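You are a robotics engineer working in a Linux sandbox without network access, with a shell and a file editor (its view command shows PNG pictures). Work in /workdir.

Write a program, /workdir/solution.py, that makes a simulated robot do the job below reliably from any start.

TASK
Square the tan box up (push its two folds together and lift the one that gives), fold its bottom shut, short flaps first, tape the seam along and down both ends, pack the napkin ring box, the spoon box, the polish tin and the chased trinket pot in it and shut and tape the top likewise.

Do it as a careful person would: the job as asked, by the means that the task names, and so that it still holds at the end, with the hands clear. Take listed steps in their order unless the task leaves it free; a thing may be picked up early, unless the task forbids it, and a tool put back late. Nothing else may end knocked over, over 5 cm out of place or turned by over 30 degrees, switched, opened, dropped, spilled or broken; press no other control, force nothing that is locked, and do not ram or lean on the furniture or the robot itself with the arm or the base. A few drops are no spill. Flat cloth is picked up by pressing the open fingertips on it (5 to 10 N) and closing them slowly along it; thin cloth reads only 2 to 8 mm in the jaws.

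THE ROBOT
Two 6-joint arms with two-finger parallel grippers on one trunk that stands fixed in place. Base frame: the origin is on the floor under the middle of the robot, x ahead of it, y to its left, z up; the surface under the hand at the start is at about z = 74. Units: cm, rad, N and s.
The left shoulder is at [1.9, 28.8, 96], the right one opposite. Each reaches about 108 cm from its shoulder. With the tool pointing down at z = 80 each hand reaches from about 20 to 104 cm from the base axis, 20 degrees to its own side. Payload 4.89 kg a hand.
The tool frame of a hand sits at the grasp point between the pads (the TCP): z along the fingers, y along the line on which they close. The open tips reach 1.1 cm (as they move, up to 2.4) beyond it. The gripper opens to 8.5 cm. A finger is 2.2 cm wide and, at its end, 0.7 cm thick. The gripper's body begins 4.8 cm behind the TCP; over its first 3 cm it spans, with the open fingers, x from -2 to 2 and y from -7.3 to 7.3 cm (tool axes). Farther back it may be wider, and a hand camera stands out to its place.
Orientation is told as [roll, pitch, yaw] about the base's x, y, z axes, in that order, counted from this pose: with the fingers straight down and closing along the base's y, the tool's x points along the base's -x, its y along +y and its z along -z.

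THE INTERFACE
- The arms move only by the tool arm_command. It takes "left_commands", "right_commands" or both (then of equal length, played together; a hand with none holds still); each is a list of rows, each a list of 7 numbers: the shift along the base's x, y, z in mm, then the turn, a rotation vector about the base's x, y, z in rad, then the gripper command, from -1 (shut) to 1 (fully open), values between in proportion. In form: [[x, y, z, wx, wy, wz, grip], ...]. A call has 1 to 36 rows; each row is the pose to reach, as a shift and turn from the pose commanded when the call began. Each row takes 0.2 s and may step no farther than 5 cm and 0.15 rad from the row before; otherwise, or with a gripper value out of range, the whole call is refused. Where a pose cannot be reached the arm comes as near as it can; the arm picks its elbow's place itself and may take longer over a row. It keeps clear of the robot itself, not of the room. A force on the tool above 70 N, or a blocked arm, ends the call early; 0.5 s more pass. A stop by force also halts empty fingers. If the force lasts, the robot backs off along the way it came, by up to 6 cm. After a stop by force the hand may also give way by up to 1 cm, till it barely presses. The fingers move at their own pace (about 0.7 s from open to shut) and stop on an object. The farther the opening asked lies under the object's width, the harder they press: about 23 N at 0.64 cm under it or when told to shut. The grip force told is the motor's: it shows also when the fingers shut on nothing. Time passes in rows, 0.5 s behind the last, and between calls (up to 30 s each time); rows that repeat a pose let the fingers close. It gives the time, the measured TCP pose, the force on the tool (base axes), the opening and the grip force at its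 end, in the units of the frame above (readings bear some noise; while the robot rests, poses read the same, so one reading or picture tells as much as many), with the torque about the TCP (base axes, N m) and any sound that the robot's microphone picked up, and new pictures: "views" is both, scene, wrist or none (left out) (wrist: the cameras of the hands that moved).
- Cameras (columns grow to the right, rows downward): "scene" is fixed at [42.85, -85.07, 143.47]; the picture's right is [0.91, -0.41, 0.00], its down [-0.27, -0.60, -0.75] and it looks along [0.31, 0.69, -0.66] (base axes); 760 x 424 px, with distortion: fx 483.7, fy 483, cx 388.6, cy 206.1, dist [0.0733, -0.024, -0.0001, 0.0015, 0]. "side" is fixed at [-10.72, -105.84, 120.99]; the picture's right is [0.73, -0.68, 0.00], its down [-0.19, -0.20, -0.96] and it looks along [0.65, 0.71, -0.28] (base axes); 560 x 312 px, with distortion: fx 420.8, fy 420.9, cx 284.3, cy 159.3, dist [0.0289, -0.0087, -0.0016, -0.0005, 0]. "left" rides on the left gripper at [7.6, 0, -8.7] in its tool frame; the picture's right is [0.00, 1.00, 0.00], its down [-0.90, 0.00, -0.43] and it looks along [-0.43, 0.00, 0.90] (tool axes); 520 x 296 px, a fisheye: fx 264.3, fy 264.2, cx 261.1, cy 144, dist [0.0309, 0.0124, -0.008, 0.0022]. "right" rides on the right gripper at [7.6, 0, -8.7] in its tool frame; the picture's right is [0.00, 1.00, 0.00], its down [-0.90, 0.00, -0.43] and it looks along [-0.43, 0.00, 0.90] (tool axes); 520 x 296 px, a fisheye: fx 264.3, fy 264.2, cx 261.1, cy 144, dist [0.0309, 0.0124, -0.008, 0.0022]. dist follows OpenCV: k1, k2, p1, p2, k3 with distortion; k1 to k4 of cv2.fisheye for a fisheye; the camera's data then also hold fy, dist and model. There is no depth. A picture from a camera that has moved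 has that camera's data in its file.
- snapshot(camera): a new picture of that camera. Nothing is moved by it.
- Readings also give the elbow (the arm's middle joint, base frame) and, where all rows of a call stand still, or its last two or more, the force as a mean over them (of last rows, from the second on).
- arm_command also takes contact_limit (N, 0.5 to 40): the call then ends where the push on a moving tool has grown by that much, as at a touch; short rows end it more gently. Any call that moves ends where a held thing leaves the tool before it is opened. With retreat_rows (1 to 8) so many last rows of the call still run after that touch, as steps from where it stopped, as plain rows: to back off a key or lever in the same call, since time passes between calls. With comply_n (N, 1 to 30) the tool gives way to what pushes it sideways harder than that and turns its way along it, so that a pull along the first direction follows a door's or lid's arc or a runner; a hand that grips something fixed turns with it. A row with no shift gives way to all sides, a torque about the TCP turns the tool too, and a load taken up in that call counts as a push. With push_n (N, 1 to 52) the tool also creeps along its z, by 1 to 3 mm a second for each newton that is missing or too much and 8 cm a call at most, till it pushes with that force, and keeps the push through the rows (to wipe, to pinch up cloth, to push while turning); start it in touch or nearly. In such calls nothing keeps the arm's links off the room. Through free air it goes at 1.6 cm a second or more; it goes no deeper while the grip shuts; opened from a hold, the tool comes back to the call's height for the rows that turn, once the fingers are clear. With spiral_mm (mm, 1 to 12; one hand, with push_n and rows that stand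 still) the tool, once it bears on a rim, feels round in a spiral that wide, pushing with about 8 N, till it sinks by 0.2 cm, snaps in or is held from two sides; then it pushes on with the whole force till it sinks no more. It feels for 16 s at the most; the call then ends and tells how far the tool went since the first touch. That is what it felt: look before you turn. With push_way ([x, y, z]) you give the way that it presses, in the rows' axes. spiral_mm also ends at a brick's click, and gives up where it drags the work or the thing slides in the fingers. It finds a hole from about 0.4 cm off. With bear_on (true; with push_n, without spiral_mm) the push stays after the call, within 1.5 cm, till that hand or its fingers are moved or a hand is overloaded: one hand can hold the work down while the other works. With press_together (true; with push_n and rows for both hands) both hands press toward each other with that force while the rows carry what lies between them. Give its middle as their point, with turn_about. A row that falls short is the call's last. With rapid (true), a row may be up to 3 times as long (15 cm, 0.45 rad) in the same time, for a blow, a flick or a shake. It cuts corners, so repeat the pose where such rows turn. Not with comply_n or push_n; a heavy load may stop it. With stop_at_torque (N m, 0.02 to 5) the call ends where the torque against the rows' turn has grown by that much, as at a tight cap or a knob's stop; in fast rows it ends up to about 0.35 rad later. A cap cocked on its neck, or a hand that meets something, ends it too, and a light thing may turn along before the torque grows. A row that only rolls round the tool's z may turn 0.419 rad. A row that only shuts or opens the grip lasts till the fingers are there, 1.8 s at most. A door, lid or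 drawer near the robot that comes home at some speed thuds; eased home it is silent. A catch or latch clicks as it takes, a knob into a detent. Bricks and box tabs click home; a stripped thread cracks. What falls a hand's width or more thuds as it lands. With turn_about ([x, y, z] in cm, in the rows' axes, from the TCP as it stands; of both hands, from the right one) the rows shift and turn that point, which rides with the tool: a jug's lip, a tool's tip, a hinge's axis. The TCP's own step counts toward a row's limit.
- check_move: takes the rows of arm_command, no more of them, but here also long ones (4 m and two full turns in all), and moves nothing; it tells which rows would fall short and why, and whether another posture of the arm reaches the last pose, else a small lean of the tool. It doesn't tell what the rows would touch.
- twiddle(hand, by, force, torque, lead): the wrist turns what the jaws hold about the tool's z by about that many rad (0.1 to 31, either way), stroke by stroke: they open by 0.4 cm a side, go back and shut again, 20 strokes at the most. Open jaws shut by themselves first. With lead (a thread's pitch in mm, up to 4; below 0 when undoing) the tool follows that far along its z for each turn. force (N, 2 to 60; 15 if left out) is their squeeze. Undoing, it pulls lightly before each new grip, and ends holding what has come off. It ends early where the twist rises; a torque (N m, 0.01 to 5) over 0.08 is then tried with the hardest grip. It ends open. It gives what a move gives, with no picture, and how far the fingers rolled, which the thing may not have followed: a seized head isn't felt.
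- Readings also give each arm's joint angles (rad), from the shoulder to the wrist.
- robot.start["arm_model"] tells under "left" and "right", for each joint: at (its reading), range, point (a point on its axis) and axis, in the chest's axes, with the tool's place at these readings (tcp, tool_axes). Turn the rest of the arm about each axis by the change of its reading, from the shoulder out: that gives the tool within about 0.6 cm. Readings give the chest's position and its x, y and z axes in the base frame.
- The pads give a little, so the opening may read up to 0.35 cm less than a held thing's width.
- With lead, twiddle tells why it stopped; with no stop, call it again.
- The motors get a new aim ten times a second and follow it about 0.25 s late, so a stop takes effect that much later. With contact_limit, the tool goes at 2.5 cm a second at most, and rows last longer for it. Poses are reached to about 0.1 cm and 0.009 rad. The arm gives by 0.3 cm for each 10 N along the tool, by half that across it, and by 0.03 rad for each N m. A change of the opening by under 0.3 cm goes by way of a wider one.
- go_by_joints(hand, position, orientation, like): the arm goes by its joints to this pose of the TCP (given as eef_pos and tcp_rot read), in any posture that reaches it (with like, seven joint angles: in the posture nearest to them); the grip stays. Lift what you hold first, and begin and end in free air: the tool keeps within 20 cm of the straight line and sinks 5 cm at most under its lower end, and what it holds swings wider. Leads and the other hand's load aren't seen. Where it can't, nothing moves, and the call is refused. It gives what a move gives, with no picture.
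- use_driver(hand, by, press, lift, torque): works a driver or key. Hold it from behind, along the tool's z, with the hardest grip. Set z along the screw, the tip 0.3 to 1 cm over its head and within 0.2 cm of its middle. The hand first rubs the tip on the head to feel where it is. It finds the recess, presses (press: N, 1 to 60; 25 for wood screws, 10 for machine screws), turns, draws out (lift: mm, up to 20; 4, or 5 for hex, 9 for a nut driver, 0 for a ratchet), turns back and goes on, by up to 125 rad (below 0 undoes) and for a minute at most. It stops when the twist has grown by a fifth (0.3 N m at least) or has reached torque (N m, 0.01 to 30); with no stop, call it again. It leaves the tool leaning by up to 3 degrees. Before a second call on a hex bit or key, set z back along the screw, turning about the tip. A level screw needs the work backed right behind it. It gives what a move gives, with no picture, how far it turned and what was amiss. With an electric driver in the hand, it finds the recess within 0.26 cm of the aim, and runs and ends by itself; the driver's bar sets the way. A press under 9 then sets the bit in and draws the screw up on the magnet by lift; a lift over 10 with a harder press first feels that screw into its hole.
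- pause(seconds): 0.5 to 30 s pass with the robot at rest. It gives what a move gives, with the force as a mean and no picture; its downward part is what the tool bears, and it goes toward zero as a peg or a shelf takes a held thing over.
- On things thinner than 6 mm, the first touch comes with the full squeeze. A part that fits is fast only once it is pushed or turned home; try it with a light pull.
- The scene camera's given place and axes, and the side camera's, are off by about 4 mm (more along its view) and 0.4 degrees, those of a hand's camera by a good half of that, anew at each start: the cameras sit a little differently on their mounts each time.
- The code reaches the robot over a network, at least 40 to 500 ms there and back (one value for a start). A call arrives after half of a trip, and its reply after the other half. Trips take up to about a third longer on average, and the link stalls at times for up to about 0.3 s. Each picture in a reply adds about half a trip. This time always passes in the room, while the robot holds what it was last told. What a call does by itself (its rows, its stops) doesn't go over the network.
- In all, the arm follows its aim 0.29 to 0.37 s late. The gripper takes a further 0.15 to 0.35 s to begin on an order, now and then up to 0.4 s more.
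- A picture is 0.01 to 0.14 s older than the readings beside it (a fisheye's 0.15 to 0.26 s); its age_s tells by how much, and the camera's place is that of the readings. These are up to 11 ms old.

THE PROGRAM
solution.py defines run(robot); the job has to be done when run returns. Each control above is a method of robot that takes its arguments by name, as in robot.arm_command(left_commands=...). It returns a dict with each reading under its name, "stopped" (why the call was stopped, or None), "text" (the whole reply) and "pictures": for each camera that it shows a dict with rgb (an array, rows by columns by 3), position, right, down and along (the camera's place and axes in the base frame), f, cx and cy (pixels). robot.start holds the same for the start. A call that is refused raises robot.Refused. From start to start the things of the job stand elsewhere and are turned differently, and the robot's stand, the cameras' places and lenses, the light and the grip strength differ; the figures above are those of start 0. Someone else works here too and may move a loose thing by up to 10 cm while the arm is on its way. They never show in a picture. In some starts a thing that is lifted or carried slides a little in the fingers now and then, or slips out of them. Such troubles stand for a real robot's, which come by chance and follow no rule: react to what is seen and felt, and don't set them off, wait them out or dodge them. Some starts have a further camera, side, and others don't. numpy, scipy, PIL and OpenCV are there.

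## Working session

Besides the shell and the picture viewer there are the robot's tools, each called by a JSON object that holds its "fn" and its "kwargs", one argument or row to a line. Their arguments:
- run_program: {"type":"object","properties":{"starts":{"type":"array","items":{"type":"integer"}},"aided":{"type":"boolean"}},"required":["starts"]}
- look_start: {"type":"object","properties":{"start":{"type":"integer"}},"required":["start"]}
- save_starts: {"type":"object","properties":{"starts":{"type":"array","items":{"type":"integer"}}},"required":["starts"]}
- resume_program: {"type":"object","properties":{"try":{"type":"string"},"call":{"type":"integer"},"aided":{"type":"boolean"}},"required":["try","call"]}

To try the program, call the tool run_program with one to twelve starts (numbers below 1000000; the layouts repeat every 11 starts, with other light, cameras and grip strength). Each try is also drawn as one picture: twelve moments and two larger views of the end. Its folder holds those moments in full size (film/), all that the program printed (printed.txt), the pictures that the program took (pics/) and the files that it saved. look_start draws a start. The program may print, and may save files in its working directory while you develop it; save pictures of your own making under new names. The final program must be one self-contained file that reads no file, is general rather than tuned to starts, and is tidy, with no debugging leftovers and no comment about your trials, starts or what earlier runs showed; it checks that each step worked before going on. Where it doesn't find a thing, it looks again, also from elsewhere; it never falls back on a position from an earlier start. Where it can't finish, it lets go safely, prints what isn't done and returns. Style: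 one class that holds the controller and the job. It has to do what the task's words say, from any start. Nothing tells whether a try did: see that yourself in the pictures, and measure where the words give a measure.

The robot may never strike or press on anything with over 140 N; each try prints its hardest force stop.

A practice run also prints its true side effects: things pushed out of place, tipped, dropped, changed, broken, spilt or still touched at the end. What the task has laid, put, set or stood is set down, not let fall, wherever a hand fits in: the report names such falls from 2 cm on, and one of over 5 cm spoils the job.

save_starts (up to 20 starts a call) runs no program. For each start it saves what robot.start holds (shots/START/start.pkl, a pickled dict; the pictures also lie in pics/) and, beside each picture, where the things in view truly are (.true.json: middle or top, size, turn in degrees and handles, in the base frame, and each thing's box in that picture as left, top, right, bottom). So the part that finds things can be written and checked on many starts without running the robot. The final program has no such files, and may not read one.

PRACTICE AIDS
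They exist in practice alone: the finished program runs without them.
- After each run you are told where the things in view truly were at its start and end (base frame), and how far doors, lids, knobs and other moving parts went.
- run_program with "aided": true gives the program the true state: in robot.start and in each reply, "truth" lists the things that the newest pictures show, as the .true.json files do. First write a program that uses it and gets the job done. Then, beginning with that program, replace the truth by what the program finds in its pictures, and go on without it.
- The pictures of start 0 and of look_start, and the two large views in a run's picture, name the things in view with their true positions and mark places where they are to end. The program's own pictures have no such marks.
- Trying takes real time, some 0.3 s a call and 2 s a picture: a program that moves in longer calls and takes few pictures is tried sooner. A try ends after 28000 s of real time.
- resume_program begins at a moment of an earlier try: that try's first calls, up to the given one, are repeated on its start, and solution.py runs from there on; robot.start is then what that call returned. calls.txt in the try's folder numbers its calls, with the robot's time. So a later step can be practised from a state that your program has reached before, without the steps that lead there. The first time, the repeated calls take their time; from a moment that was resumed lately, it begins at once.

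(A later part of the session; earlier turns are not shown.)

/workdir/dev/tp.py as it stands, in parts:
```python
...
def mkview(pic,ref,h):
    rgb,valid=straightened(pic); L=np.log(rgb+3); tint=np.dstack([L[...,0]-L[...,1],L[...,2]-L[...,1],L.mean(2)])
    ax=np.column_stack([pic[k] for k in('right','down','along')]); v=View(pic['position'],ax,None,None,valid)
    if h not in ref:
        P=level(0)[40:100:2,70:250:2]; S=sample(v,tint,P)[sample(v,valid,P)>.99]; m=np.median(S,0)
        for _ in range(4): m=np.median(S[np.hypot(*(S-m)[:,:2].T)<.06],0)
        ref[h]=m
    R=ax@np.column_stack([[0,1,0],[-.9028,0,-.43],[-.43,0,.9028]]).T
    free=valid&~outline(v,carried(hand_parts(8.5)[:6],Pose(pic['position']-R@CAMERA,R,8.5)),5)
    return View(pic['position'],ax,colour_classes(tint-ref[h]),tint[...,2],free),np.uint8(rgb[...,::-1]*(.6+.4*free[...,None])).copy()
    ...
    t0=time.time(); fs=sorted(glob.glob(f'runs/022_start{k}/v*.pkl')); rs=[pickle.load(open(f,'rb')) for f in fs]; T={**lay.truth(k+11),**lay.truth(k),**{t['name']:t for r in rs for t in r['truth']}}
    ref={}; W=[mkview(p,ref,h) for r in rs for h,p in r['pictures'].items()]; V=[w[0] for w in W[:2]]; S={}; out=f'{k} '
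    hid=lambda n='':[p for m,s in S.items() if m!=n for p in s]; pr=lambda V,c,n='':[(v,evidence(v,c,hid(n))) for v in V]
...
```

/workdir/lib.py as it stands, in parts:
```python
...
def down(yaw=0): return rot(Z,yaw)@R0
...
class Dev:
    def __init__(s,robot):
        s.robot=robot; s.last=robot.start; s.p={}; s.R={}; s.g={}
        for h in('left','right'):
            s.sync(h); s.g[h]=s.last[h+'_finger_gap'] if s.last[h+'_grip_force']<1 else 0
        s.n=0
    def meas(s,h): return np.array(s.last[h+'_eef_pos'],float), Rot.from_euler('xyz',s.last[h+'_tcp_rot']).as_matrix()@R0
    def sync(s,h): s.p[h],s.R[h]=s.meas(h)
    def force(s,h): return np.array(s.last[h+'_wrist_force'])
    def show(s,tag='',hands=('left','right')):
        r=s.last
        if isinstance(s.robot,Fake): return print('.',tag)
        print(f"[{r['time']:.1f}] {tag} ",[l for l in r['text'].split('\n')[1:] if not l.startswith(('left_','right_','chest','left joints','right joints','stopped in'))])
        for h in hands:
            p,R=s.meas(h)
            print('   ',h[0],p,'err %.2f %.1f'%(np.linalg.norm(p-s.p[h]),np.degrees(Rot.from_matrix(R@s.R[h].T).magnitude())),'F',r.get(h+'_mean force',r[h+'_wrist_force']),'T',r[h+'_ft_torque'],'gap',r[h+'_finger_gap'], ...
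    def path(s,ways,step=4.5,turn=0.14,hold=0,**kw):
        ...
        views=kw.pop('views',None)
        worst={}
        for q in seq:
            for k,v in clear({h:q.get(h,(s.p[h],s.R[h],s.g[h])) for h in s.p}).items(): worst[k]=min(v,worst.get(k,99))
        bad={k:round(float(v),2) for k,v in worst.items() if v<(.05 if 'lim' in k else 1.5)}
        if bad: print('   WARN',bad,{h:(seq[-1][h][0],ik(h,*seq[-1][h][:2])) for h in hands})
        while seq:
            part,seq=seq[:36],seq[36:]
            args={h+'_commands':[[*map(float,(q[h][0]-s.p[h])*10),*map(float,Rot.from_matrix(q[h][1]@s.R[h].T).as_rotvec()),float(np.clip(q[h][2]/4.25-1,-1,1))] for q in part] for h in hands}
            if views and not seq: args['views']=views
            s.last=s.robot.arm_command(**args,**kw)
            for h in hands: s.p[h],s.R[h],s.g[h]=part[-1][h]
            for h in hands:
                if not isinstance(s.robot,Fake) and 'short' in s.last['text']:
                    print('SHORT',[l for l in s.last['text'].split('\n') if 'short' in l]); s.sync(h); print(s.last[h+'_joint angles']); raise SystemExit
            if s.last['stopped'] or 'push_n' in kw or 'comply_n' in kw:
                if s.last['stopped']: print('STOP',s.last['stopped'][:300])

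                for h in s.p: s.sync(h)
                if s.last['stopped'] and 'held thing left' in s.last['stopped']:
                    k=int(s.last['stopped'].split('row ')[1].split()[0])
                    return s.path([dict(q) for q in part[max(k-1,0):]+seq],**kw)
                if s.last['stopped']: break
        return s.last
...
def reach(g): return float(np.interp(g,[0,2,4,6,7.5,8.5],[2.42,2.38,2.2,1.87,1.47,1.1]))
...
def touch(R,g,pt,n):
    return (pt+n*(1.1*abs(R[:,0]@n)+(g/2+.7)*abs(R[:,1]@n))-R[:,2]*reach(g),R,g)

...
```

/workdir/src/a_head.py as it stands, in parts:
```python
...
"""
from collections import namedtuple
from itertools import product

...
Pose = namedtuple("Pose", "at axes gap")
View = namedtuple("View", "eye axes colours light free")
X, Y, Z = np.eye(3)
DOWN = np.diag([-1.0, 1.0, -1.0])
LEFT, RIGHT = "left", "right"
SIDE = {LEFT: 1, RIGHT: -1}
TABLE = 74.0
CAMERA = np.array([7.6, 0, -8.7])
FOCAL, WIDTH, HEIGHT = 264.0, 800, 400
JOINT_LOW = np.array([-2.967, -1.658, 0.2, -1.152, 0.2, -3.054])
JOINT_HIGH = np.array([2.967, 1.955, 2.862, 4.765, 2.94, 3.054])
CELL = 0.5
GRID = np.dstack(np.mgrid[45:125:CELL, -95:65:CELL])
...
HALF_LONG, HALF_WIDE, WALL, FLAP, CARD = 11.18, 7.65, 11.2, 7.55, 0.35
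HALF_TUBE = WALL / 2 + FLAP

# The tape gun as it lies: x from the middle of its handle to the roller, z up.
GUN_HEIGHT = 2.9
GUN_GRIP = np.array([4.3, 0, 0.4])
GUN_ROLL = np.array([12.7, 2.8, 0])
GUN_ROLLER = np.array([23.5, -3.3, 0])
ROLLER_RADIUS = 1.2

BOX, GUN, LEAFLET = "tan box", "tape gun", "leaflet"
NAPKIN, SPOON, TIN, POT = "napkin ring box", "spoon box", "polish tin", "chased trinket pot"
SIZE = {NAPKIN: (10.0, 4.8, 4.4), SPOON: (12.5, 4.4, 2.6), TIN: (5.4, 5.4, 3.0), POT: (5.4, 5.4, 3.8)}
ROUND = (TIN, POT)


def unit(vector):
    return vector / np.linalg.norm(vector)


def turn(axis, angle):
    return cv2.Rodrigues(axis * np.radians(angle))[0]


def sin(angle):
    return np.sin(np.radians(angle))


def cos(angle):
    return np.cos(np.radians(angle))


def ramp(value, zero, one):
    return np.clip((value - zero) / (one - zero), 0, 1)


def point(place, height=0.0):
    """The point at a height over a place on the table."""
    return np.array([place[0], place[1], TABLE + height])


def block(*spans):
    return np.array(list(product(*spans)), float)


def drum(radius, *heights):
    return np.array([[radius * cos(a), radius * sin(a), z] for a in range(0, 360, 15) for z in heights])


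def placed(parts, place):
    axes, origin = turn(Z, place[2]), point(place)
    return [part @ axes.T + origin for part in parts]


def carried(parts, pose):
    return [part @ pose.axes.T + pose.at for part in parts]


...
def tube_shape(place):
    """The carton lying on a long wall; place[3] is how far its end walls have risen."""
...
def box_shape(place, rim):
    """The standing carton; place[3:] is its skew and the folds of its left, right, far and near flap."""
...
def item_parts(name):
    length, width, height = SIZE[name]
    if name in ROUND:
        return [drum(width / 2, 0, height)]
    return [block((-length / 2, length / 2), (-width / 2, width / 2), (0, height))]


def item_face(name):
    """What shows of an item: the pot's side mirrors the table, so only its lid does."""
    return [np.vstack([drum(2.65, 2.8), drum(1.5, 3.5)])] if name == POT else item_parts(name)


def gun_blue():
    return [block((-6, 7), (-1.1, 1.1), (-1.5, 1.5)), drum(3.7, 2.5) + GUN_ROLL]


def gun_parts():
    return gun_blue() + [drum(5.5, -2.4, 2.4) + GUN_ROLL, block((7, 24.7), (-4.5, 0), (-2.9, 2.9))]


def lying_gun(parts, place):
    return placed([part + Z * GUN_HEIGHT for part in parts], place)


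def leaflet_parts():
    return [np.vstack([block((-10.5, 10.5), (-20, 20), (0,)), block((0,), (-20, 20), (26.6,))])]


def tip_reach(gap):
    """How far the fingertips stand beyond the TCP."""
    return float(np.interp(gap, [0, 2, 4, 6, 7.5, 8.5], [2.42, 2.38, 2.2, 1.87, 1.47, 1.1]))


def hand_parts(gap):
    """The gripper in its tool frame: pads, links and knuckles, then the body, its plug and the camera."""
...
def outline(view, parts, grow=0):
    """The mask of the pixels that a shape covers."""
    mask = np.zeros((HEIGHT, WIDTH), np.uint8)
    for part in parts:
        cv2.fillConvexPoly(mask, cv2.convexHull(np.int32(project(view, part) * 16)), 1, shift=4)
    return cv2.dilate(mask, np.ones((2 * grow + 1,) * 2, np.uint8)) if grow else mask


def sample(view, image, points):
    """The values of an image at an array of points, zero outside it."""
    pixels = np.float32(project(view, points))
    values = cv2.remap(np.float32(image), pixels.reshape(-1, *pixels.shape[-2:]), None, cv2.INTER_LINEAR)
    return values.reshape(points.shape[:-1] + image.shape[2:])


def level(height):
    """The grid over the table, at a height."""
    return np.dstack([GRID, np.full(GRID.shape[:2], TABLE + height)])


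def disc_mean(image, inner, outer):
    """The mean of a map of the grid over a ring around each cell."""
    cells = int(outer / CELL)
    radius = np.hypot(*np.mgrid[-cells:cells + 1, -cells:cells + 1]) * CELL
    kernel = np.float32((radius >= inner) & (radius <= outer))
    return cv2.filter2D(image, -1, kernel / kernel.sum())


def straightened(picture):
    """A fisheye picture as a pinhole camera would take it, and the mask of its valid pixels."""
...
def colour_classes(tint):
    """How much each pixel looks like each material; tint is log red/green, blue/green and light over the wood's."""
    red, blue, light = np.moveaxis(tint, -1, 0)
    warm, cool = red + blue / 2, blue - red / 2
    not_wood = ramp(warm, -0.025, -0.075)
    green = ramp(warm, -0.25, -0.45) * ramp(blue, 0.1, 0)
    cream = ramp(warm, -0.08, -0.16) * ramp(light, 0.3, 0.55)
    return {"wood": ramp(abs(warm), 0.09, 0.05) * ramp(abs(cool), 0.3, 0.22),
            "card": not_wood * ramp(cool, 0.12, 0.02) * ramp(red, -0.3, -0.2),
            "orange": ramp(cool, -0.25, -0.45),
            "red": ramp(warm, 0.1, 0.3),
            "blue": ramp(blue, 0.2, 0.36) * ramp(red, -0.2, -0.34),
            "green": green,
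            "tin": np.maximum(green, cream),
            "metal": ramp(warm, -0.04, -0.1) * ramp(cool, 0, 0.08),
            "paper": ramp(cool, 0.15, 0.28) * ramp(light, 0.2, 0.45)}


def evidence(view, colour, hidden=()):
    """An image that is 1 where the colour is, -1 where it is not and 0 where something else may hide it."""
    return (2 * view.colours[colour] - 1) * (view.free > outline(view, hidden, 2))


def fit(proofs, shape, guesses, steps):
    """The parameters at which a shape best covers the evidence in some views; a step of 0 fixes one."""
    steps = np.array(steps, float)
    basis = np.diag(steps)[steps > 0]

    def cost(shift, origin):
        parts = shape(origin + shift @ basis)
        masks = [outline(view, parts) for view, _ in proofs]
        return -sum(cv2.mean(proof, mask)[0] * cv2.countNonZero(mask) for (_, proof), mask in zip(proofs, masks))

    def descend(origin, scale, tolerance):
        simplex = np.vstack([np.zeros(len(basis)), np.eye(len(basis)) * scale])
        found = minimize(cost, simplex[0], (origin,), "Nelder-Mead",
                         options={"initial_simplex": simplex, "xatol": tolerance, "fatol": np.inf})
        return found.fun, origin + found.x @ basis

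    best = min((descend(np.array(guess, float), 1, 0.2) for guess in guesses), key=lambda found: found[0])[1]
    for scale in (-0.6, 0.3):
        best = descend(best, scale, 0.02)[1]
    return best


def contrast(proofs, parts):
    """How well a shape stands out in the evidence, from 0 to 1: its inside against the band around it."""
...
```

View /workdir/dev/m.png

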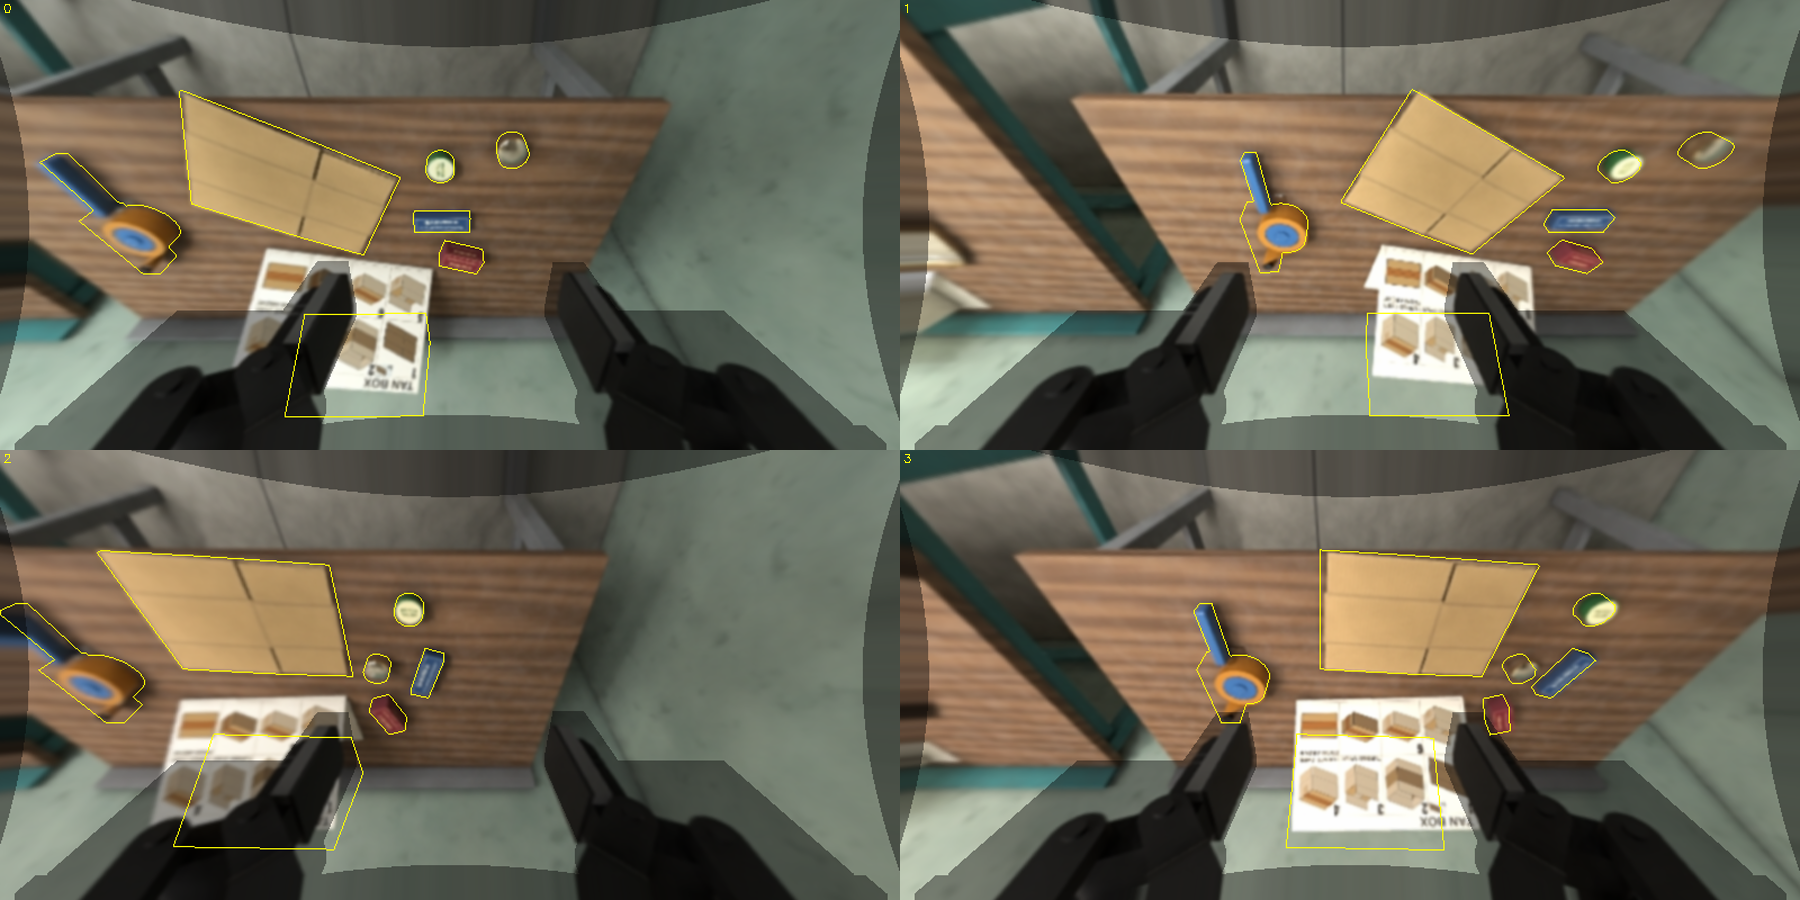

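```bash
cd /workdir; python3 - <<'EOF'
s=open('src/a_head.py').read()
s=s.replace('''    return [np.vstack([drum(2.65, 2.8), drum(1.5, 3.5)])] if name == POT else item_parts(name)''','''    if name == POT:
        return [np.vstack([drum(2.65, 3.25), drum(1.5, 3.8)])]
    return [drum(2.7, 0.4, 3.0)] if name == TIN else item_parts(name)''')
s=s.replace('''def leaflet_parts():
    return [np.vstack([block((-10.5, 10.5), (-20, 20), (0,)), block((0,), (-20, 20), (26.6,))])]
''','''def leaflet_parts():
    return [np.vstack([block((-9.7, 9.7), (-21, 21), (0,)), block((0,), (-21, 21), (26.5,))])]


def leaflet_foot():
    return [np.vstack([block((-9.7,), (-21, 21), (0,)), block((-7.5,), (-21, 21), (6,))])]
''')
s=s.replace('''"paper": ramp(cool, 0.15, 0.28) * ramp(light, 0.2, 0.45)}''','''"paper": not_wood * ramp(light, -0.4, 0)}''')
s+='''

def skin(parts, spacing):
    """Points over the corners, edges and diagonals of a shape."""
    points = []
    for part in parts:
        for a, b in product(range(len(part)), repeat=2):
            if a < b:
                points.append(np.linspace(part[a], part[b], 2 + int(np.linalg.norm(part[a] - part[b]) / spacing)))
    return np.unique(np.vstack(points).round(2), axis=0)


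def faces(parts):
    return [ConvexHull(part).equations for part in parts]


def clearance(points, solids):
    """The least distance of points from convex solids, each given by its faces; below 0 inside."""
    return min((np.min(np.max(points @ solid[:, :3].T + solid[:, 3], axis=1)) for solid in solids), default=np.inf)


def facing(yaw, pitch=0.0, roll=0.0):
    """Tool axes with the camera looking along yaw, and the fingers swung from straight down that way by pitch."""
    return turn(Z, yaw) @ turn(X, roll) @ turn(Y, -pitch) @ DOWN


def shifted(pose, shift, gap=None):
    return Pose(pose.at + shift, pose.axes, pose.gap if gap is None else gap)


def raised(way, height):
    return {hand: shifted(pose, Z * height) for hand, pose in way.items()}


def touching(axes, gap, spot, normal=Z):
    """The pose in which the fingertips just touch a surface around a spot."""
    stand_off = 1.1 * abs(axes[:, 0] @ normal) + (gap / 2 + 0.7) * abs(axes[:, 1] @ normal)
    return Pose(spot + normal * stand_off - axes[:, 2] * tip_reach(gap), axes, gap)


def lookout(eye, yaw, pitch):
    axes = facing(yaw, pitch)
    return Pose(np.array(eye, float) - axes @ CAMERA, axes, OPEN)


def arm_joints(hand, pose):
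    """The six joint angles (rad) for a pose, those of the left arm mirrored; None if it is out of reach."""
    mirror = np.diag([1.0, -SIDE[hand], 1.0])
    across, closing, along = (mirror @ pose.axes @ mirror).T
    wrist = mirror @ pose.at - 24.2 * along - (6, -42, 96)
    pan = np.arctan2(wrist[1], wrist[0]) - np.arcsin(13.4 / max(np.hypot(*wrist[:2]), 13.4))
    out = np.array([np.cos(pan), np.sin(pan), 0])
    tilt = np.arctan2(-along @ out, -along[2])
    link = np.cos(tilt) * out - np.sin(tilt) * Z
    far, high = (wrist - 10 * link) @ out, wrist[2] - 10 * link[2]
    bend = (far ** 2 + high ** 2 - UPPER_ARM ** 2 - FOREARM ** 2) / (2 * UPPER_ARM * FOREARM)
    if abs(bend) > 1:
        return None
    elbow = np.arccos(bend)
    lift = np.arctan2(far, high) - np.arctan2(FOREARM * np.sin(elbow), UPPER_ARM + FOREARM * bend)
    nod = (lift + elbow - tilt + 1.335) % (2 * np.pi) - 1.335
    return np.array([pan, lift, elbow, nod, np.arccos(along[1] * out[0] - along[0] * out[1]),
                     np.arctan2(closing @ link, -across @ link)])


def reaches(hand, *poses):
    for pose in poses:
        joints = arm_joints(hand, pose)
        if joints is None or np.any(joints < JOINT_LOW) or np.any(joints > JOINT_HIGH):
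            return False
    return True


def sweep(hand, start, end):
    """The motion between two poses as a function of 0..1, and its angle; it rolls the way that the wrist can."""
    axis = np.cross(start.axes[:, 2], end.axes[:, 2]) + 1e-12
    swing = np.degrees(np.arctan2(np.linalg.norm(axis), start.axes[:, 2] @ end.axes[:, 2]))
    rest = (turn(unit(axis), swing) @ start.axes).T @ end.axes
    roll = np.degrees(np.arctan2(rest[1, 0], rest[0, 0]))

    def between(part):
        axes = turn(unit(axis), swing * part) @ start.axes @ turn(Z, roll * part)
        return Pose(start.at + (end.at - start.at) * part, axes, end.gap)

    if abs(roll) > 3:
        joints = [arm_joints(hand, between(part)) for part in np.linspace(0, 1, 9)]
        wrist = [angles[5] for angles in joints if angles is not None] or [0.0]
        roll -= SIDE[hand] * np.degrees(wrist[-1] - np.unwrap(wrist)[-1])
    return between, np.hypot(swing, roll)
'''
s=s.replace('''JOINT_LOW = np.array([-2.967, -1.658, 0.2, -1.152, 0.2, -3.054])
JOINT_HIGH = np.array([2.967, 1.955, 2.862, 4.765, 2.94, 3.054])''','''UPPER_ARM, FOREARM = 42.5, 39.2
JOINT_LOW = np.array([-2.9, -1.6, 0.3, -1.08, 0.3, -2.98])
JOINT_HIGH = np.array([2.9, 1.9, 2.8, 4.7, 2.84, 2.98])''').replace("TABLE = 74.0\n","TABLE = 74.0\nOPEN = 8.5\nGIVE = 0.033\n")
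open('src/a_head.py','w').write(s)
EOF
cat > src/b_job.py <<'EOF'


class Packer:
    """Drives both arms through the job. A step that goes wrong raises RuntimeError and is tried again."""

    def __init__(self, robot):
        self.robot = robot
        self.reading = robot.start
        self.aim = {hand: self.measured(hand) for hand in SIDE}
        self.held = {}
        self.heard = ""
        self.wood = {}
        self.place = {}
        self.shape = {}
        self.table = None
        self.bench = None
        self.rim = None
        self.packed = []

    # Moving

    def measured(self, hand):
        axes = Rotation.from_euler("xyz", self.reading[hand + "_tcp_rot"]).as_matrix() @ DOWN
        return Pose(np.array(self.reading[hand + "_eef_pos"], float), axes, self.reading[hand + "_finger_gap"])

    def force(self, hand):
        return np.array(self.reading.get(hand + "_mean force", self.reading[hand + "_wrist_force"]), float)

    def settle(self, *hands):
        """Takes the measured poses as the commanded ones."""
        for hand in hands:
            self.aim[hand] = self.measured(hand)._replace(gap=self.aim[hand].gap)

    def rows(self, ways, step, spin):
        """Cuts ways, each a pose for one or both hands, into rows of at most step cm and spin degrees."""
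        now = {hand: self.aim[hand] for hand in SIDE if any(hand in way for way in ways)}
        rows = []
        for way in ways:
            goal = {**now, **way}
            sweeps = {hand: sweep(hand, now[hand], goal[hand]) for hand in now}
            count = max(max(np.linalg.norm(goal[hand].at - now[hand].at) / step, sweeps[hand][1] / spin) for hand in now)
            for part in np.linspace(0, 1, int(count) + 2)[1:]:
                rows.append({hand: sweeps[hand][0](part) for hand in now})
            now = goal
        return rows

    def command(self, hand, pose):
        aim = self.aim[hand]
        rotation = Rotation.from_matrix(pose.axes @ aim.axes.T).as_rotvec()
        return [float(value) for value in (*(pose.at - aim.at) * 10, *rotation, min(2 * pose.gap / OPEN - 1, 1))]

    def move(self, *ways, step=4.5, spin=8.0, hold=0, touch=None):
        """Takes the hands through the ways. With touch (N) it ends at a contact, and then returns True."""
        rows = self.rows(ways, step, spin)
        rows += rows[-1:] * hold
        while rows:
            batch = rows[:36]
            call = {hand + "_commands": [self.command(hand, row[hand]) for row in batch] for hand in batch[0]}
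            self.reading = self.robot.arm_command(**call, **({"contact_limit": touch} if touch else {}))
            self.aim.update(batch[-1])
            text, stopped = self.reading["text"], self.reading["stopped"]
            self.heard += " ".join(re.findall(r"heard:.*", text))
            if not stopped and "short by" not in text:
                rows = rows[len(batch):]
                continue
            self.settle(*SIDE)
            if not stopped:
                raise RuntimeError("a pose is out of reach")
            if "as much as was asked" in stopped:
                return True
            if "held thing left" not in stopped:
                raise RuntimeError("a hand ran into something")
            self.check_hold()
            rows = rows[int(re.search(r"row (\d+)", stopped).group(1)) - 1:]
        return False

    def check_hold(self):
        for hand, name in list(self.held.items()):
            if self.measured(hand).gap < 1.5:
                del self.held[hand]
                raise RuntimeError(f"the {name} is not in the fingers")

    def ceiling(self):
        """A height of the TCP at which the hands pass over everything that they work on."""
        return max(part[:, 2].max() for part in self.shape.get(BOX, [Z[None] * TABLE])) + 9

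    def travel(self, way, **options):
        """Takes the hands up, across and down to a way."""
        def lifted(hand, pose):
            high = shifted(pose, Z * max(self.ceiling() - pose.at[2], 0))
            inward = unit(np.array([6, 42 * SIDE[hand], high.at[2]]) - high.at)
            nearer = (shifted(high, inward * back) for back in range(0, 20, 2))
            return next((choice for choice in nearer if reaches(hand, choice)), high)

        self.move({hand: lifted(hand, self.aim[hand]) for hand in way},
                  {hand: lifted(hand, pose) for hand, pose in way.items()}, way, **options)

    def press(self, way, force):
        """Lets the fingertips bear down with about that force from poses in which they just touch."""
        self.move(raised(way, -force * GIVE / 2), step=0.5, hold=3)
        extra = {hand: np.clip((force - self.force(hand)[2]) * GIVE, -0.5, 0.8) for hand in way}
        self.move({hand: shifted(self.aim[hand], -Z * extra[hand]) for hand in way}, step=0.5, hold=3)
        if min(self.force(hand)[2] for hand in way) < force / 3:
            raise RuntimeError("the fingers do not bear on the card")

    # Seeing

    def look(self, *hands):
        self.settle(*hands)
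        return [self.view(hand) for hand in hands]

    def view(self, hand):
        picture = self.robot.snapshot(camera=hand)["pictures"][hand]
        rgb, valid = straightened(picture)
        log = np.log(rgb + 3)
        tint = np.dstack([log[..., 0] - log[..., 1], log[..., 2] - log[..., 1], log.mean(axis=2)])
        axes = np.column_stack([picture[key] for key in ("right", "down", "along")])
        view = View(np.array(picture["position"], float), axes, None, tint[..., 2], valid)
        if hand not in self.wood:
            spots = level(0)[40:100:2, 70:250:2]
            seen = sample(view, tint, spots)[sample(view, valid, spots) > 0.99]
            self.wood[hand] = np.median(seen, axis=0)
            for _ in range(4):
                distance = np.linalg.norm((seen - self.wood[hand])[:, :2], axis=1)
                self.wood[hand] = np.median(seen[distance <= np.median(distance)], axis=0)
        pose = self.measured(hand)
        fingers = outline(view, carried(hand_parts(pose.gap)[:6], pose), 5)
        return view._replace(colours=colour_classes(tint - self.wood[hand]), free=np.uint8(valid > fingers))

    def others(self, *names):
        return [part for name, parts in self.shape.items() if name not in names for part in parts]

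    def proofs(self, views, colour, *names):
        """The evidence for a colour, blanked where known things other than the named ones are."""
        return [(view, evidence(view, colour, self.others(*names))) for view in views]

    def note(self, name, place):
        place = self.place[name] = np.array(place, float)
        if name == BOX:
            self.shape[name] = box_shape(place, self.rim) if self.rim else tube_shape(place)
        elif name == GUN:
            self.shape[name] = lying_gun(gun_parts(), place)
        else:
            self.shape[name] = placed(leaflet_parts() if name == LEAFLET else item_parts(name), place)

    def match(self, name, proofs, shape, guesses, steps, least=0.55):
        """Fits a thing to the evidence and notes its place if it stands out there."""
        place = fit(proofs, shape, guesses, steps)
        found = contrast(proofs, shape(place)) > least
        if found:
            self.note(name, place)
        return found

    def see_gun(self, views):
        roll = blob(self.proofs(views, "orange", GUN), 5, 6, 9)
        guesses = [[*(roll - (turn(Z, yaw) @ GUN_ROLL)[:2]), yaw] for yaw in range(-180, 180, 20)]
        return self.match(GUN, self.proofs(views, "blue", GUN), lambda place: lying_gun(gun_blue(), place),
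                          guesses, [1, 1, 5])

    def see_leaflet(self, views):
        proofs = self.proofs(views, "paper", LEAFLET)
        places = [[x, y, 0] for x in range(100, 126, 4) for y in range(-50, 21, 10)]
        best = max(places, key=lambda place: contrast(proofs, placed(leaflet_foot(), place)))
        return self.match(LEAFLET, proofs, lambda place: placed(leaflet_foot(), place), [best], [1.5, 3, 4], 0.4)

    def see_flat_carton(self, views):
        """Finds the flat carton; the slots between its flaps lie nearer to the fold that stays down."""
        proofs = self.proofs(views, "card", BOX)
        middle = blob(proofs, 1, 13, 24)
        guesses = [[*(middle + (turn(Z, yaw) @ Y)[:2] * HALF_WIDE), yaw, FLAT] for yaw in range(-75, 90, 30)]
        if not self.match(BOX, proofs, tube_shape, guesses, [2, 2, 8, 0], 0.8):
            return False

        def slot_depth(place):
            spots = placed([block(np.r_[-12:-6:0.5, 6.5:12.5:0.5], np.arange(-5.5, -2.4, 0.1), (1.1,))], place)[0]
            profiles = [sample(view, view.light, spots.reshape(24, -1, 3)).mean(axis=0) for view in views]
            return sum(np.median(profile) - profile.min() for profile in profiles)

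        x, y, yaw, _ = self.place[BOX]
        turned = [x + 2 * HALF_WIDE * sin(yaw), y - 2 * HALF_WIDE * cos(yaw), yaw % 360 - 180, FLAT]
        self.note(BOX, max([x, y, (yaw + 180) % 360 - 180, FLAT], turned, key=slot_depth))
        return True

    def see_box(self, views):
        """Finds the opened carton again, lying or standing, within a hand's width of where it was."""
        proofs = self.proofs(views, "card", BOX, LEAFLET, *self.packed)
        proofs = [(view, proof * (outline(view, [part for name in self.packed for part in self.shape[name]], 3) == 0))
                  for view, proof in proofs]
        shape = (lambda place: box_shape(place, self.rim)) if self.rim else tube_shape
        known = self.place[BOX]
        rough = fit(proofs, shape, [known], [3, 3, 6] + [0] * (len(known) - 3))
        folds = [0 if fold > 70 else 5 for fold in known[4:]]
        skew = 8 if not self.rim else 3 if self.rim > LOW_RIM and known[6] < 70 else 0
        return self.match(BOX, proofs, shape, [rough], [0.6, 0.6, 2, skew] + folds, 0.75)

    def see_item(self, name, views, near=None):
        """Finds an item anywhere in the views, or near a place."""
        proofs = self.proofs(views, COLOUR[name], name, *([] if name == POT and near is None else [BOX]))
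        length, _, height = SIZE[name]
        if near is None:
            spot = blob(proofs, 0.75 * height, length / 2 - 0.4, length / 2 + 1.5)
            guesses = [[*spot, yaw] for yaw in ([0] if name in ROUND else [0, 45, 90, 135])]
        else:
            guesses = [near]
        return self.match(name, proofs, lambda place: placed(item_face(name), place), guesses,
                          [1, 1, 0 if name in ROUND else 12], 0.55 if near is None else 0.3)

    def search(self, name, see, ways):
        """Looks from each of the ways in turn until see finds the thing."""
        for way in ways:
            self.travel(way, hold=2)
            if see(self.look(*way)):
                return
        raise RuntimeError(f"the {name} is not to be seen")

    def overviews(self, *hands):
        """Ways from which the hands see their halves of the table."""
        eyes = {LEFT: [(42, 16, 125), (50, 34, 120), (36, -2, 128)], RIGHT: [(42, -42, 125), (50, -58, 120), (36, -46, 128)]}
        return [{hand: lookout(eyes[hand][index], 0, 18) for hand in hands} for index in range(3)]

    def box_views(self):
        """Ways from which both hands see the box obliquely."""
        middle = point(self.place[BOX], 48)
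        return [{hand: lookout(middle - turn(Z, -side * yaw) @ X * distance, -side * yaw, pitch)
                 for hand, side in SIDE.items()} for yaw, distance, pitch in ((55, 33, 26), (40, 38, 29), (70, 30, 22))]

    def find_box(self):
        self.search(BOX, self.see_box, self.box_views())

    def find_item(self, name):
        self.search(name, lambda views: self.see_item(name, views), self.overviews(LEFT))

    def survey(self):
        """Finds the things and the bare table, and picks the place to work at."""
        for way in self.overviews(LEFT, RIGHT):
            self.travel(way, hold=2)
            views = self.look(LEFT, RIGHT)
            if GUN not in self.place:
                self.see_gun(views[1:])
            if BOX not in self.place:
                self.see_flat_carton(views)
            if LEAFLET not in self.place:
                self.see_leaflet(views)
            for name in SIZE:
                if name not in self.place:
                    self.see_item(name, views[:1])
            missing = [name for name in (GUN, BOX, *SIZE) if name not in self.place]
            if not missing:
                break
        else:
            raise RuntimeError(f"the {missing[0]} is not to be seen")
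        wood = [np.maximum(view.colours["wood"], outline(view, self.others(BOX), 3)) * view.free for view in views]
        bare = np.max([sample(view, np.maximum(seen, view.colours["card"] * view.free), level(0))
                       for view, seen in zip(views, wood)], axis=0)
        self.table = np.uint8(cv2.medianBlur(np.uint8(bare * 255), 9) > 127)
        edge = np.median(GRID[self.table[:, 70:250].argmax(axis=0), 0, 0])
        beside_gun = max(part[:, 1].max() for part in self.shape[GUN]) + 31
        self.bench = np.array([max(73.0, edge + 13), max(-7.0, beside_gun), 0.0])

    # Handling the items

    def grip_pose(self, name, place, yaw, pitch, roll):
        """The pose for taking an item, with the fingers a little apart from it."""
        _, width, height = SIZE[name]
        axes = facing(place[2] + yaw, pitch, roll)
        foot = max(height - 2.3, 0.7) if name != POT else 0.8
        pose = touching(axes, width, point(place, foot))
        contact = (foot + min(height, 3.2 if name == POT else height)) / 2
        pad = pose.at + axes[:, 2] * (TABLE + contact - pose.at[2]) / axes[2, 2]
        return shifted(pose, point(place, contact) - pad, width + 2)

    def grip_room(self, name, place, grip, solids):
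        """The room around the hand as it comes down to an item with a grip; below 0 if there is none."""
        pose = self.grip_pose(name, place, *grip)
        poses = [shifted(pose, -pose.axes[:, 2] * back) for back in (0, 4, APPROACH)]
        if not reaches(LEFT, *poses, shifted(pose, Z * 3)):
            return -1.0
        points = np.vstack([carried([hand_skin(round(pose.gap, 1))], each)[0] for each in poses])
        return min(clearance(points, solids), 4 * (points[:, 2].min() - TABLE))

    def choose_grip(self, name, place, solids, packing):
        """The best (yaw, pitch, roll) for an item, or None. To go into the box the hand needs a certain pitch."""
        yaws = range(0, 360, 20) if name in ROUND else (0, 180)
        if packing:
            grips = product(yaws, [PACKING_PITCH[name]], [0])
        else:
            grips = product(yaws, range(-45, 46, 15) if name in ROUND else range(-50, 41, 5), (0, -8, 8, -15, 15))

        def cost(grip):
            joints = arm_joints(LEFT, self.grip_pose(name, place, *grip))
            return np.inf if joints is None else abs(grip[1]) + 4 * abs(grip[2]) + 4 * abs(joints[5])

        grips = [grip for grip in sorted(grips, key=cost) if cost(grip) < np.inf]
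        for room in (1.0,) if packing else (1.0, 0.2):
            for grip in grips:
                if self.grip_room(name, place, grip, solids) > room:
                    return grip
        return None

    def pick(self, name, packing):
        """Takes an item with the left hand, after a last look from close by, and returns the grip."""
        for _ in range(4):
            grip = self.choose_grip(name, self.place[name], faces(self.others(name)), packing)
            if grip is None:
                raise RuntimeError(f"there is no way to take the {name}")
            planned = self.grip_pose(name, self.place[name], *grip)
            yaw = self.place[name][2]
            self.travel({LEFT: shifted(planned, -planned.axes[:, 2] * APPROACH)}, hold=2)
            if not self.see_item(name, self.look(LEFT)):
                self.find_item(name)
                continue
            self.place[name][2] = yaw + (self.place[name][2] - yaw + 90) % 180 - 90
            pose = self.grip_pose(name, self.place[name], *grip)
            if np.linalg.norm(pose.at - planned.at) > 1.8 or abs(self.place[name][2] - yaw) > 10:
                continue
            self.move({LEFT: shifted(pose, -pose.axes[:, 2] * 4.5)})
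            if self.move({LEFT: pose}, step=0.5, touch=6):
                continue
            self.move({LEFT: pose._replace(gap=0)}, hold=2)
            if 2 < self.measured(LEFT).gap < SIZE[name][1] + 0.6:
                self.held[LEFT] = name
                self.move({LEFT: shifted(pose, Z * 2, 0)}, step=1)
                return grip
            self.move({LEFT: pose}, hold=1)
        raise RuntimeError(f"the fingers miss the {name}")

    def set_down(self, pose):
        """Lowers the item in the left hand until it stands, about at a pose, and lets go of it."""
        self.move({LEFT: shifted(pose, Z * 1.5, 0)}, step=1.5, hold=1)
        self.check_hold()
        self.move({LEFT: shifted(pose, -Z * 1.0, 0)}, step=0.2, touch=3)
        del self.held[LEFT]
        self.move({LEFT: self.aim[LEFT]._replace(gap=self.measured(LEFT).gap + 1.0)}, hold=2)

    def drag_path(self):
        """Places of the flat carton on its way to the bench, turning when that keeps it clearest."""
        start = self.place[BOX]
        ends = [place[:2] - (turn(Z, place[2]) @ Y)[:2] * HALF_WIDE for place in (start, self.bench)]

        def path(lag):
            places = []
            for part in np.linspace(0, 1, 13):
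                yaw = start[2] * (1 - part ** lag)
                middle = ends[0] + (ends[1] - ends[0]) * part
                places.append([*(middle + (turn(Z, yaw) @ Y)[:2] * HALF_WIDE), yaw, FLAT])
            return places

        solids = faces(self.others(BOX, *SIZE))
        rim = skin([block((-HALF_TUBE, HALF_TUBE), (-26, 11), (0.5,))], 1.5)
        return max(map(path, (1, 2, 4, 0.6)),
                   key=lambda places: min(2, clearance(np.vstack([placed([rim], p)[0] for p in places[1:]]), solids)))

    def work_zone(self):
        """The solids that the items have to keep out of, and those that will be in the way of packing."""
        zone = placed([block((-15, 15), (-30, 18), (0, 5))], self.bench)
        if not self.rim:
            zone += [np.vstack(tube_shape(place)) for place in self.drag_path()]
        return faces(zone), faces(placed([block((-9, 9), (-12.5, 12.5), (0, LOW_RIM + FLAP))], self.bench))

    def lies_well(self, name, place, zone, box):
        """Whether an item at a place is out of the way and can be taken from there into the box."""
        points = placed([skin(item_parts(name)[:1], 2.0) if name not in ROUND else drum(2.7, 0.5)], place)[0]
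        return (clearance(points * (1, 1, 0) + Z * (TABLE + 0.5), zone) > 1.5
                and self.choose_grip(name, place, box + faces(self.others(name, BOX)), True) is not None)

    def parking_places(self, name, zone, box):
        """Free places for an item, the best first."""
        free = self.table.copy()
        for part in self.others(name):
            cv2.fillConvexPoly(free, cv2.convexHull(np.int32((part[:, 1::-1] - GRID[0, 0, ::-1]) / CELL)), 0)
        room = cv2.distanceTransform(free, cv2.DIST_L2, 5) * CELL
        length, width, _ = SIZE[name]
        now = self.place[name]
        choices = []
        for x, y, yaw in product(range(62, 94, 2), range(12, 48, 2), [0] if name in ROUND else range(-90, 91, 30)):
            place = np.array([x, y, now[2] + yaw])
            spine = placed([np.outer(np.linspace(-0.5, 0.5, 5), X * (length - width))], place)[0]
            around = room[tuple(np.int32((spine[:, :2] - GRID[0, 0]) / CELL).T)].min() - width / 2
            if around > 2:
                choices.append((np.hypot(*(place - now)[:2]) + abs(yaw) / 15 - 8 * min(around, 4.5), tuple(place)))
        return (np.array(place) for _, place in sorted(choices)
                if self.lies_well(name, np.array(place), zone, box)
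                and self.lies_well(name, place + np.array([0.8, -0.8, 0]), zone, box))

    def park(self, name):
        """Moves an item to where it is out of the way and within easy reach."""
        grip = self.pick(name, False)
        solids = faces(self.others(name))
        places = (place for place in self.parking_places(name, *self.work_zone())
                  if self.grip_room(name, place, grip, solids) > 0.8)
        place = next(places, self.place[name])
        start, pose = self.aim[LEFT], self.grip_pose(name, place, *grip)
        lifts = (shifted(start, Z * 4.5), shifted(start, -start.axes[:, 2] * 5))
        self.move({LEFT: lifts[0] if reaches(LEFT, lifts[0]) else lifts[1]}, {LEFT: shifted(pose, Z * 6.5, 0)}, step=2.5)
        self.set_down(pose)
        self.note(name, place)
        self.move({LEFT: shifted(self.aim[LEFT], -pose.axes[:, 2] * APPROACH)}, step=2.5)

    def clear_bench(self):
        """Parks the items that lie in the carton's way, the leftmost first."""
        zone, box = self.work_zone()
        for _ in range(2 * len(SIZE)):
            astray = [name for name in SIZE if not self.lies_well(name, self.place[name], zone, box)]
            if not astray:
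                return
            self.park(max(astray, key=lambda name: self.place[name][1]))
        raise RuntimeError("there is no room for the items")

    # Squaring the carton up

    def find_flat_carton(self):
        self.search(BOX, self.see_flat_carton, self.overviews(LEFT, RIGHT))

    def draw_carton_in(self):
        """Slides the flat carton to the bench under two fingertips, its folds to the left and right."""
        for _ in range(5):
            self.find_flat_carton()
            off = self.place[BOX][:3] - self.bench
            if np.hypot(*off[:2]) < 1.5 and abs(off[2]) < 4:
                return
            self.clear_bench()
            places = [place for place in self.drag_path() if abs(place[2] - off[2]) < 75]
            ways = [{} for _ in places]
            for hand, side in SIDE.items():
                spot = turn(Z, np.clip(off[2], -35, 35) - off[2]) @ Y * side * 10.5 - Y * HALF_WIDE + Z * 1.1
                for pitch in range(20, 61, 5):
                    axes = facing(-side * 45, pitch) @ turn(Z, -side * 90)
                    poses = [touching(axes, 0, placed([spot], place)[0]) for place in places]
                    if reaches(hand, shifted(poses[0], Z * 8), *poses):
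                        break
                for way, pose in zip(ways, poses):
                    way[hand] = pose
            self.travel(raised(ways[0], 1.5))
            self.press(ways[0], 10)
            sunk = {hand: self.aim[hand].at - ways[0][hand].at for hand in SIDE}
            self.move(*({hand: shifted(way[hand], sunk[hand]) for hand in SIDE} for way in ways), step=1.2)
            self.move(raised(self.aim, 3), step=1)
        raise RuntimeError("the carton does not slide into place")

    def wall_pusher(self, angle, squeeze=0.0):
        """The right hand's pose against the rising end wall when that stands at an angle."""
        if angle <= 90:
            tip = Y * (-10.9 - 15 * cos(angle)) + Z * (0.1 + 15 * sin(angle) - min(1.5, angle / 11.5))
        else:
            tip = Y * (-11.3 - 13.4 * cos(angle)) + Z * (0.3 + 13.4 * sin(angle))
        place = self.place[BOX]
        return Pose(placed([tip + Y * (squeeze - 1.1) + Z * tip_reach(6)], place)[0], facing(place[2] + 90), 6)

    def fold_stop(self, lean):
        """The left hand's pose against the fold that stays on the table."""
        place = self.place[BOX]
        axes = facing(place[2] - 90, lean)
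        corner = placed([Y * 11.05 + Z * (0.1 + 2.2 * sin(lean))], place)[0]
        return Pose(corner - axes @ (-1.1, 0, tip_reach(6)), axes, 6)

    def open_carton(self):
        """Pushes the two folds together and lifts the one that gives."""
        for squeeze in (2.6, 3.2, 3.8):
            wide = {LEFT: shifted(self.fold_stop(0), Y * 1.3), RIGHT: self.wall_pusher(0, -1.3)}
            self.travel(raised(wide, 2.5), hold=1)
            self.settle(*SIDE)
            if self.move(wide, step=0.4, touch=8) and max(self.aim[hand].at[2] - wide[hand].at[2] for hand in SIDE) > 0.4:
                self.draw_carton_in()
                continue
            self.move({LEFT: self.fold_stop(0), RIGHT: self.wall_pusher(0)}, step=0.4)
            self.move({RIGHT: self.wall_pusher(4, squeeze)}, step=0.15, hold=3)
            angles = (5, 6, 7, 9, 12, 15, 20, 30, 40, 50, 60, 70, 83)
            self.move(*({LEFT: self.fold_stop(np.clip((angle - 40) / 2, 0, 22)),
                         RIGHT: self.wall_pusher(angle, squeeze * min(1, 5.5 / angle))} for angle in angles), step=0.6)
            self.move(*({RIGHT: self.wall_pusher(angle)} for angle in (70, 55, 40, 25)), step=1.2)
            self.move({hand: shifted(self.aim[hand], Y * side + Z * 3) for hand, side in SIDE.items()})
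            self.note(BOX, [*self.place[BOX][:3], 40])
            self.find_box()
            if self.place[BOX][3] > 25:
                return
            self.draw_carton_in()
        raise RuntimeError("the carton stays flat")

    def square_carton(self):
        """Pins the carton by a flap and bends it past square, so that it springs back to square."""
        for _ in range(3):
            place = self.place[BOX]
            pin = touching(facing(place[2], 42), 0, placed([X * (1.8 - HALF_TUBE) - Y * 2 + Z * CARD], place)[0])
            outside = shifted(pin, Z * 2 - X * 4)
            first = max(place[3] - 15, 10)
            self.travel({LEFT: outside, RIGHT: self.wall_pusher(first, -1)})
            self.move({LEFT: shifted(pin, Z * 1.0)}, step=1.5)
            self.press({LEFT: pin}, 25)
            self.move(*({RIGHT: self.wall_pusher(angle)} for angle in np.linspace(first, 138, 20)), step=0.8, hold=4)
            self.move(*({RIGHT: self.wall_pusher(angle)} for angle in np.linspace(130, 65, 12)), step=1.5)
            self.move({LEFT: shifted(pin, Z * 1.5)}, {LEFT: outside}, step=1.2)
            self.note(BOX, [*place[:3], 85])
            self.find_box()
            if self.place[BOX][3] > 78:
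                return
        raise RuntimeError("the carton does not stay square")

    # Turning the box

    def clamp(self, middle, yaw, pitches, half=11.0):
        """The way in which the open fingertips of both hands bear on the box's end walls."""
        way = {}
        for (hand, side), pitch in zip(SIDE.items(), pitches):
            axes = turn(Z, yaw) @ turn(Y, -pitch) @ facing(-90 * side, 30)
            way[hand] = Pose(middle + turn(Z, yaw) @ Y * side * half - axes @ (-1.1, 0, tip_reach(6)), axes, 6)
        return way

    def carry_box(self, stations):
        """Clamps the box at the first of some (middle, yaw, pitches), carries it through them and lets go."""
        middle, yaw, pitches = stations[0]
        self.travel(self.clamp(middle + Z * 7, yaw, pitches, 18))
        self.move(self.clamp(middle, yaw, pitches, 13), step=1.8)
        self.move(self.clamp(middle, yaw, pitches), step=0.4, hold=3)
        squeeze = (self.force(LEFT) - self.force(RIGHT)) @ turn(Z, yaw) @ Y / 2
        if not 3 < squeeze < 35:
            self.move(self.clamp(middle, yaw, pitches, 14), step=1)
            raise RuntimeError("the hands do not get hold of the box")
        self.move(*(self.clamp(*station) for station in stations[1:-1]), step=1.5, spin=5)
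        self.move(self.clamp(*stations[-1]), step=0.4, hold=1)
        middle, yaw, pitches = stations[-1]
        self.move(self.clamp(middle, yaw, pitches, 12.5), step=0.5)
        self.move(self.clamp(middle + Z * 5, yaw, np.clip(pitches, 0, 40), 17), step=2)

    def tip_box(self, before, after):
        """Turns the box a quarter away from the robot. Before and after give its height below its middle."""
        place = self.place[BOX]
        start, end = point(place, before), point(self.bench, after)
        if not self.rim:
            start -= turn(Z, place[2]) @ Y * HALF_WIDE * cos(place[3])
        stations = [(start, place[2], (58, 58)), (start + Z * 1.5, place[2], (58, 58))]
        for angle in range(0, 91, 10):
            height = 1.5 + before * cos(angle) + after * sin(angle)
            stations.append((point(self.bench, height), 0, (58 - angle, 58 - angle)))
        self.carry_box(stations + [(end, 0, (-32, -32))])

    def stand_bottom_up(self):
        self.tip_box(HALF_WIDE + CARD / 2, HALF_TUBE)
        self.rim = HIGH_RIM
        self.note(BOX, [*self.bench, 0, 0, 0, 0, 0])
        self.find_box()

    def lay_on_side(self):
        self.tip_box(HALF_TUBE, HALF_WIDE + CARD / 2)
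        self.rim = None
        self.note(BOX, [*self.bench, 90])

    def stand_top_up(self):
        self.tip_box(HALF_WIDE + CARD / 2, LOW_RIM / 2)
        self.rim = LOW_RIM
        self.note(BOX, [*self.bench, 0, 0, 0, 0, 0])
        self.find_box()

    def swivel_box(self, yaw):
        """Sets the standing box on the bench at a yaw."""
        place, height = self.place[BOX], max(self.rim - WALL / 2, 7.5)
        stations = [(point(place + (np.r_[self.bench, place[3:]] - place) * part, height + 0.8),
                     place[2] + (yaw - place[2]) * part, (0, 30)) for part in np.linspace(0, 1, 7)]
        self.carry_box([(point(place, height), place[2], (0, 30)), *stations, (point(self.bench, height), yaw, (0, 30))])
        self.note(BOX, [*self.bench[:2], yaw, *place[3:]])
        self.find_box()

    # Folding

    def flap_pusher(self, axes, out, hinge, fold, radius):
        """The pose with shut fingertips on the outside of a flap that is folded in by an angle."""
        normal = out * cos(fold) + Z * sin(fold)
        return touching(axes, 0, hinge + radius * (Z * cos(fold) - out * sin(fold)) + 0.2 * normal, normal)

    def fold_flaps(self, out, offset, height, lean, last):
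        """Folds two facing flaps in to an angle; out points from the middle of the box to the left hand's flap."""
        middle = point(self.place[BOX], height)

        def way(fold, radius):
            return {hand: self.flap_pusher(facing(-90 * side, lean), out * side, middle + out * side * offset, fold, radius)
                    for hand, side in SIDE.items()}

        folds = np.linspace(-20, last, int(last / 8))
        stroke = [way(fold, np.interp(fold, [0, 90, 135], [5.3, 5.0, 4.5])) for fold in folds]
        self.travel(way(-25, 11))
        self.move(way(-35, 6.5), step=1.5)
        self.move(*stroke, step=0.7, hold=4)
        felt = min(np.linalg.norm(self.force(hand)) for hand in SIDE)
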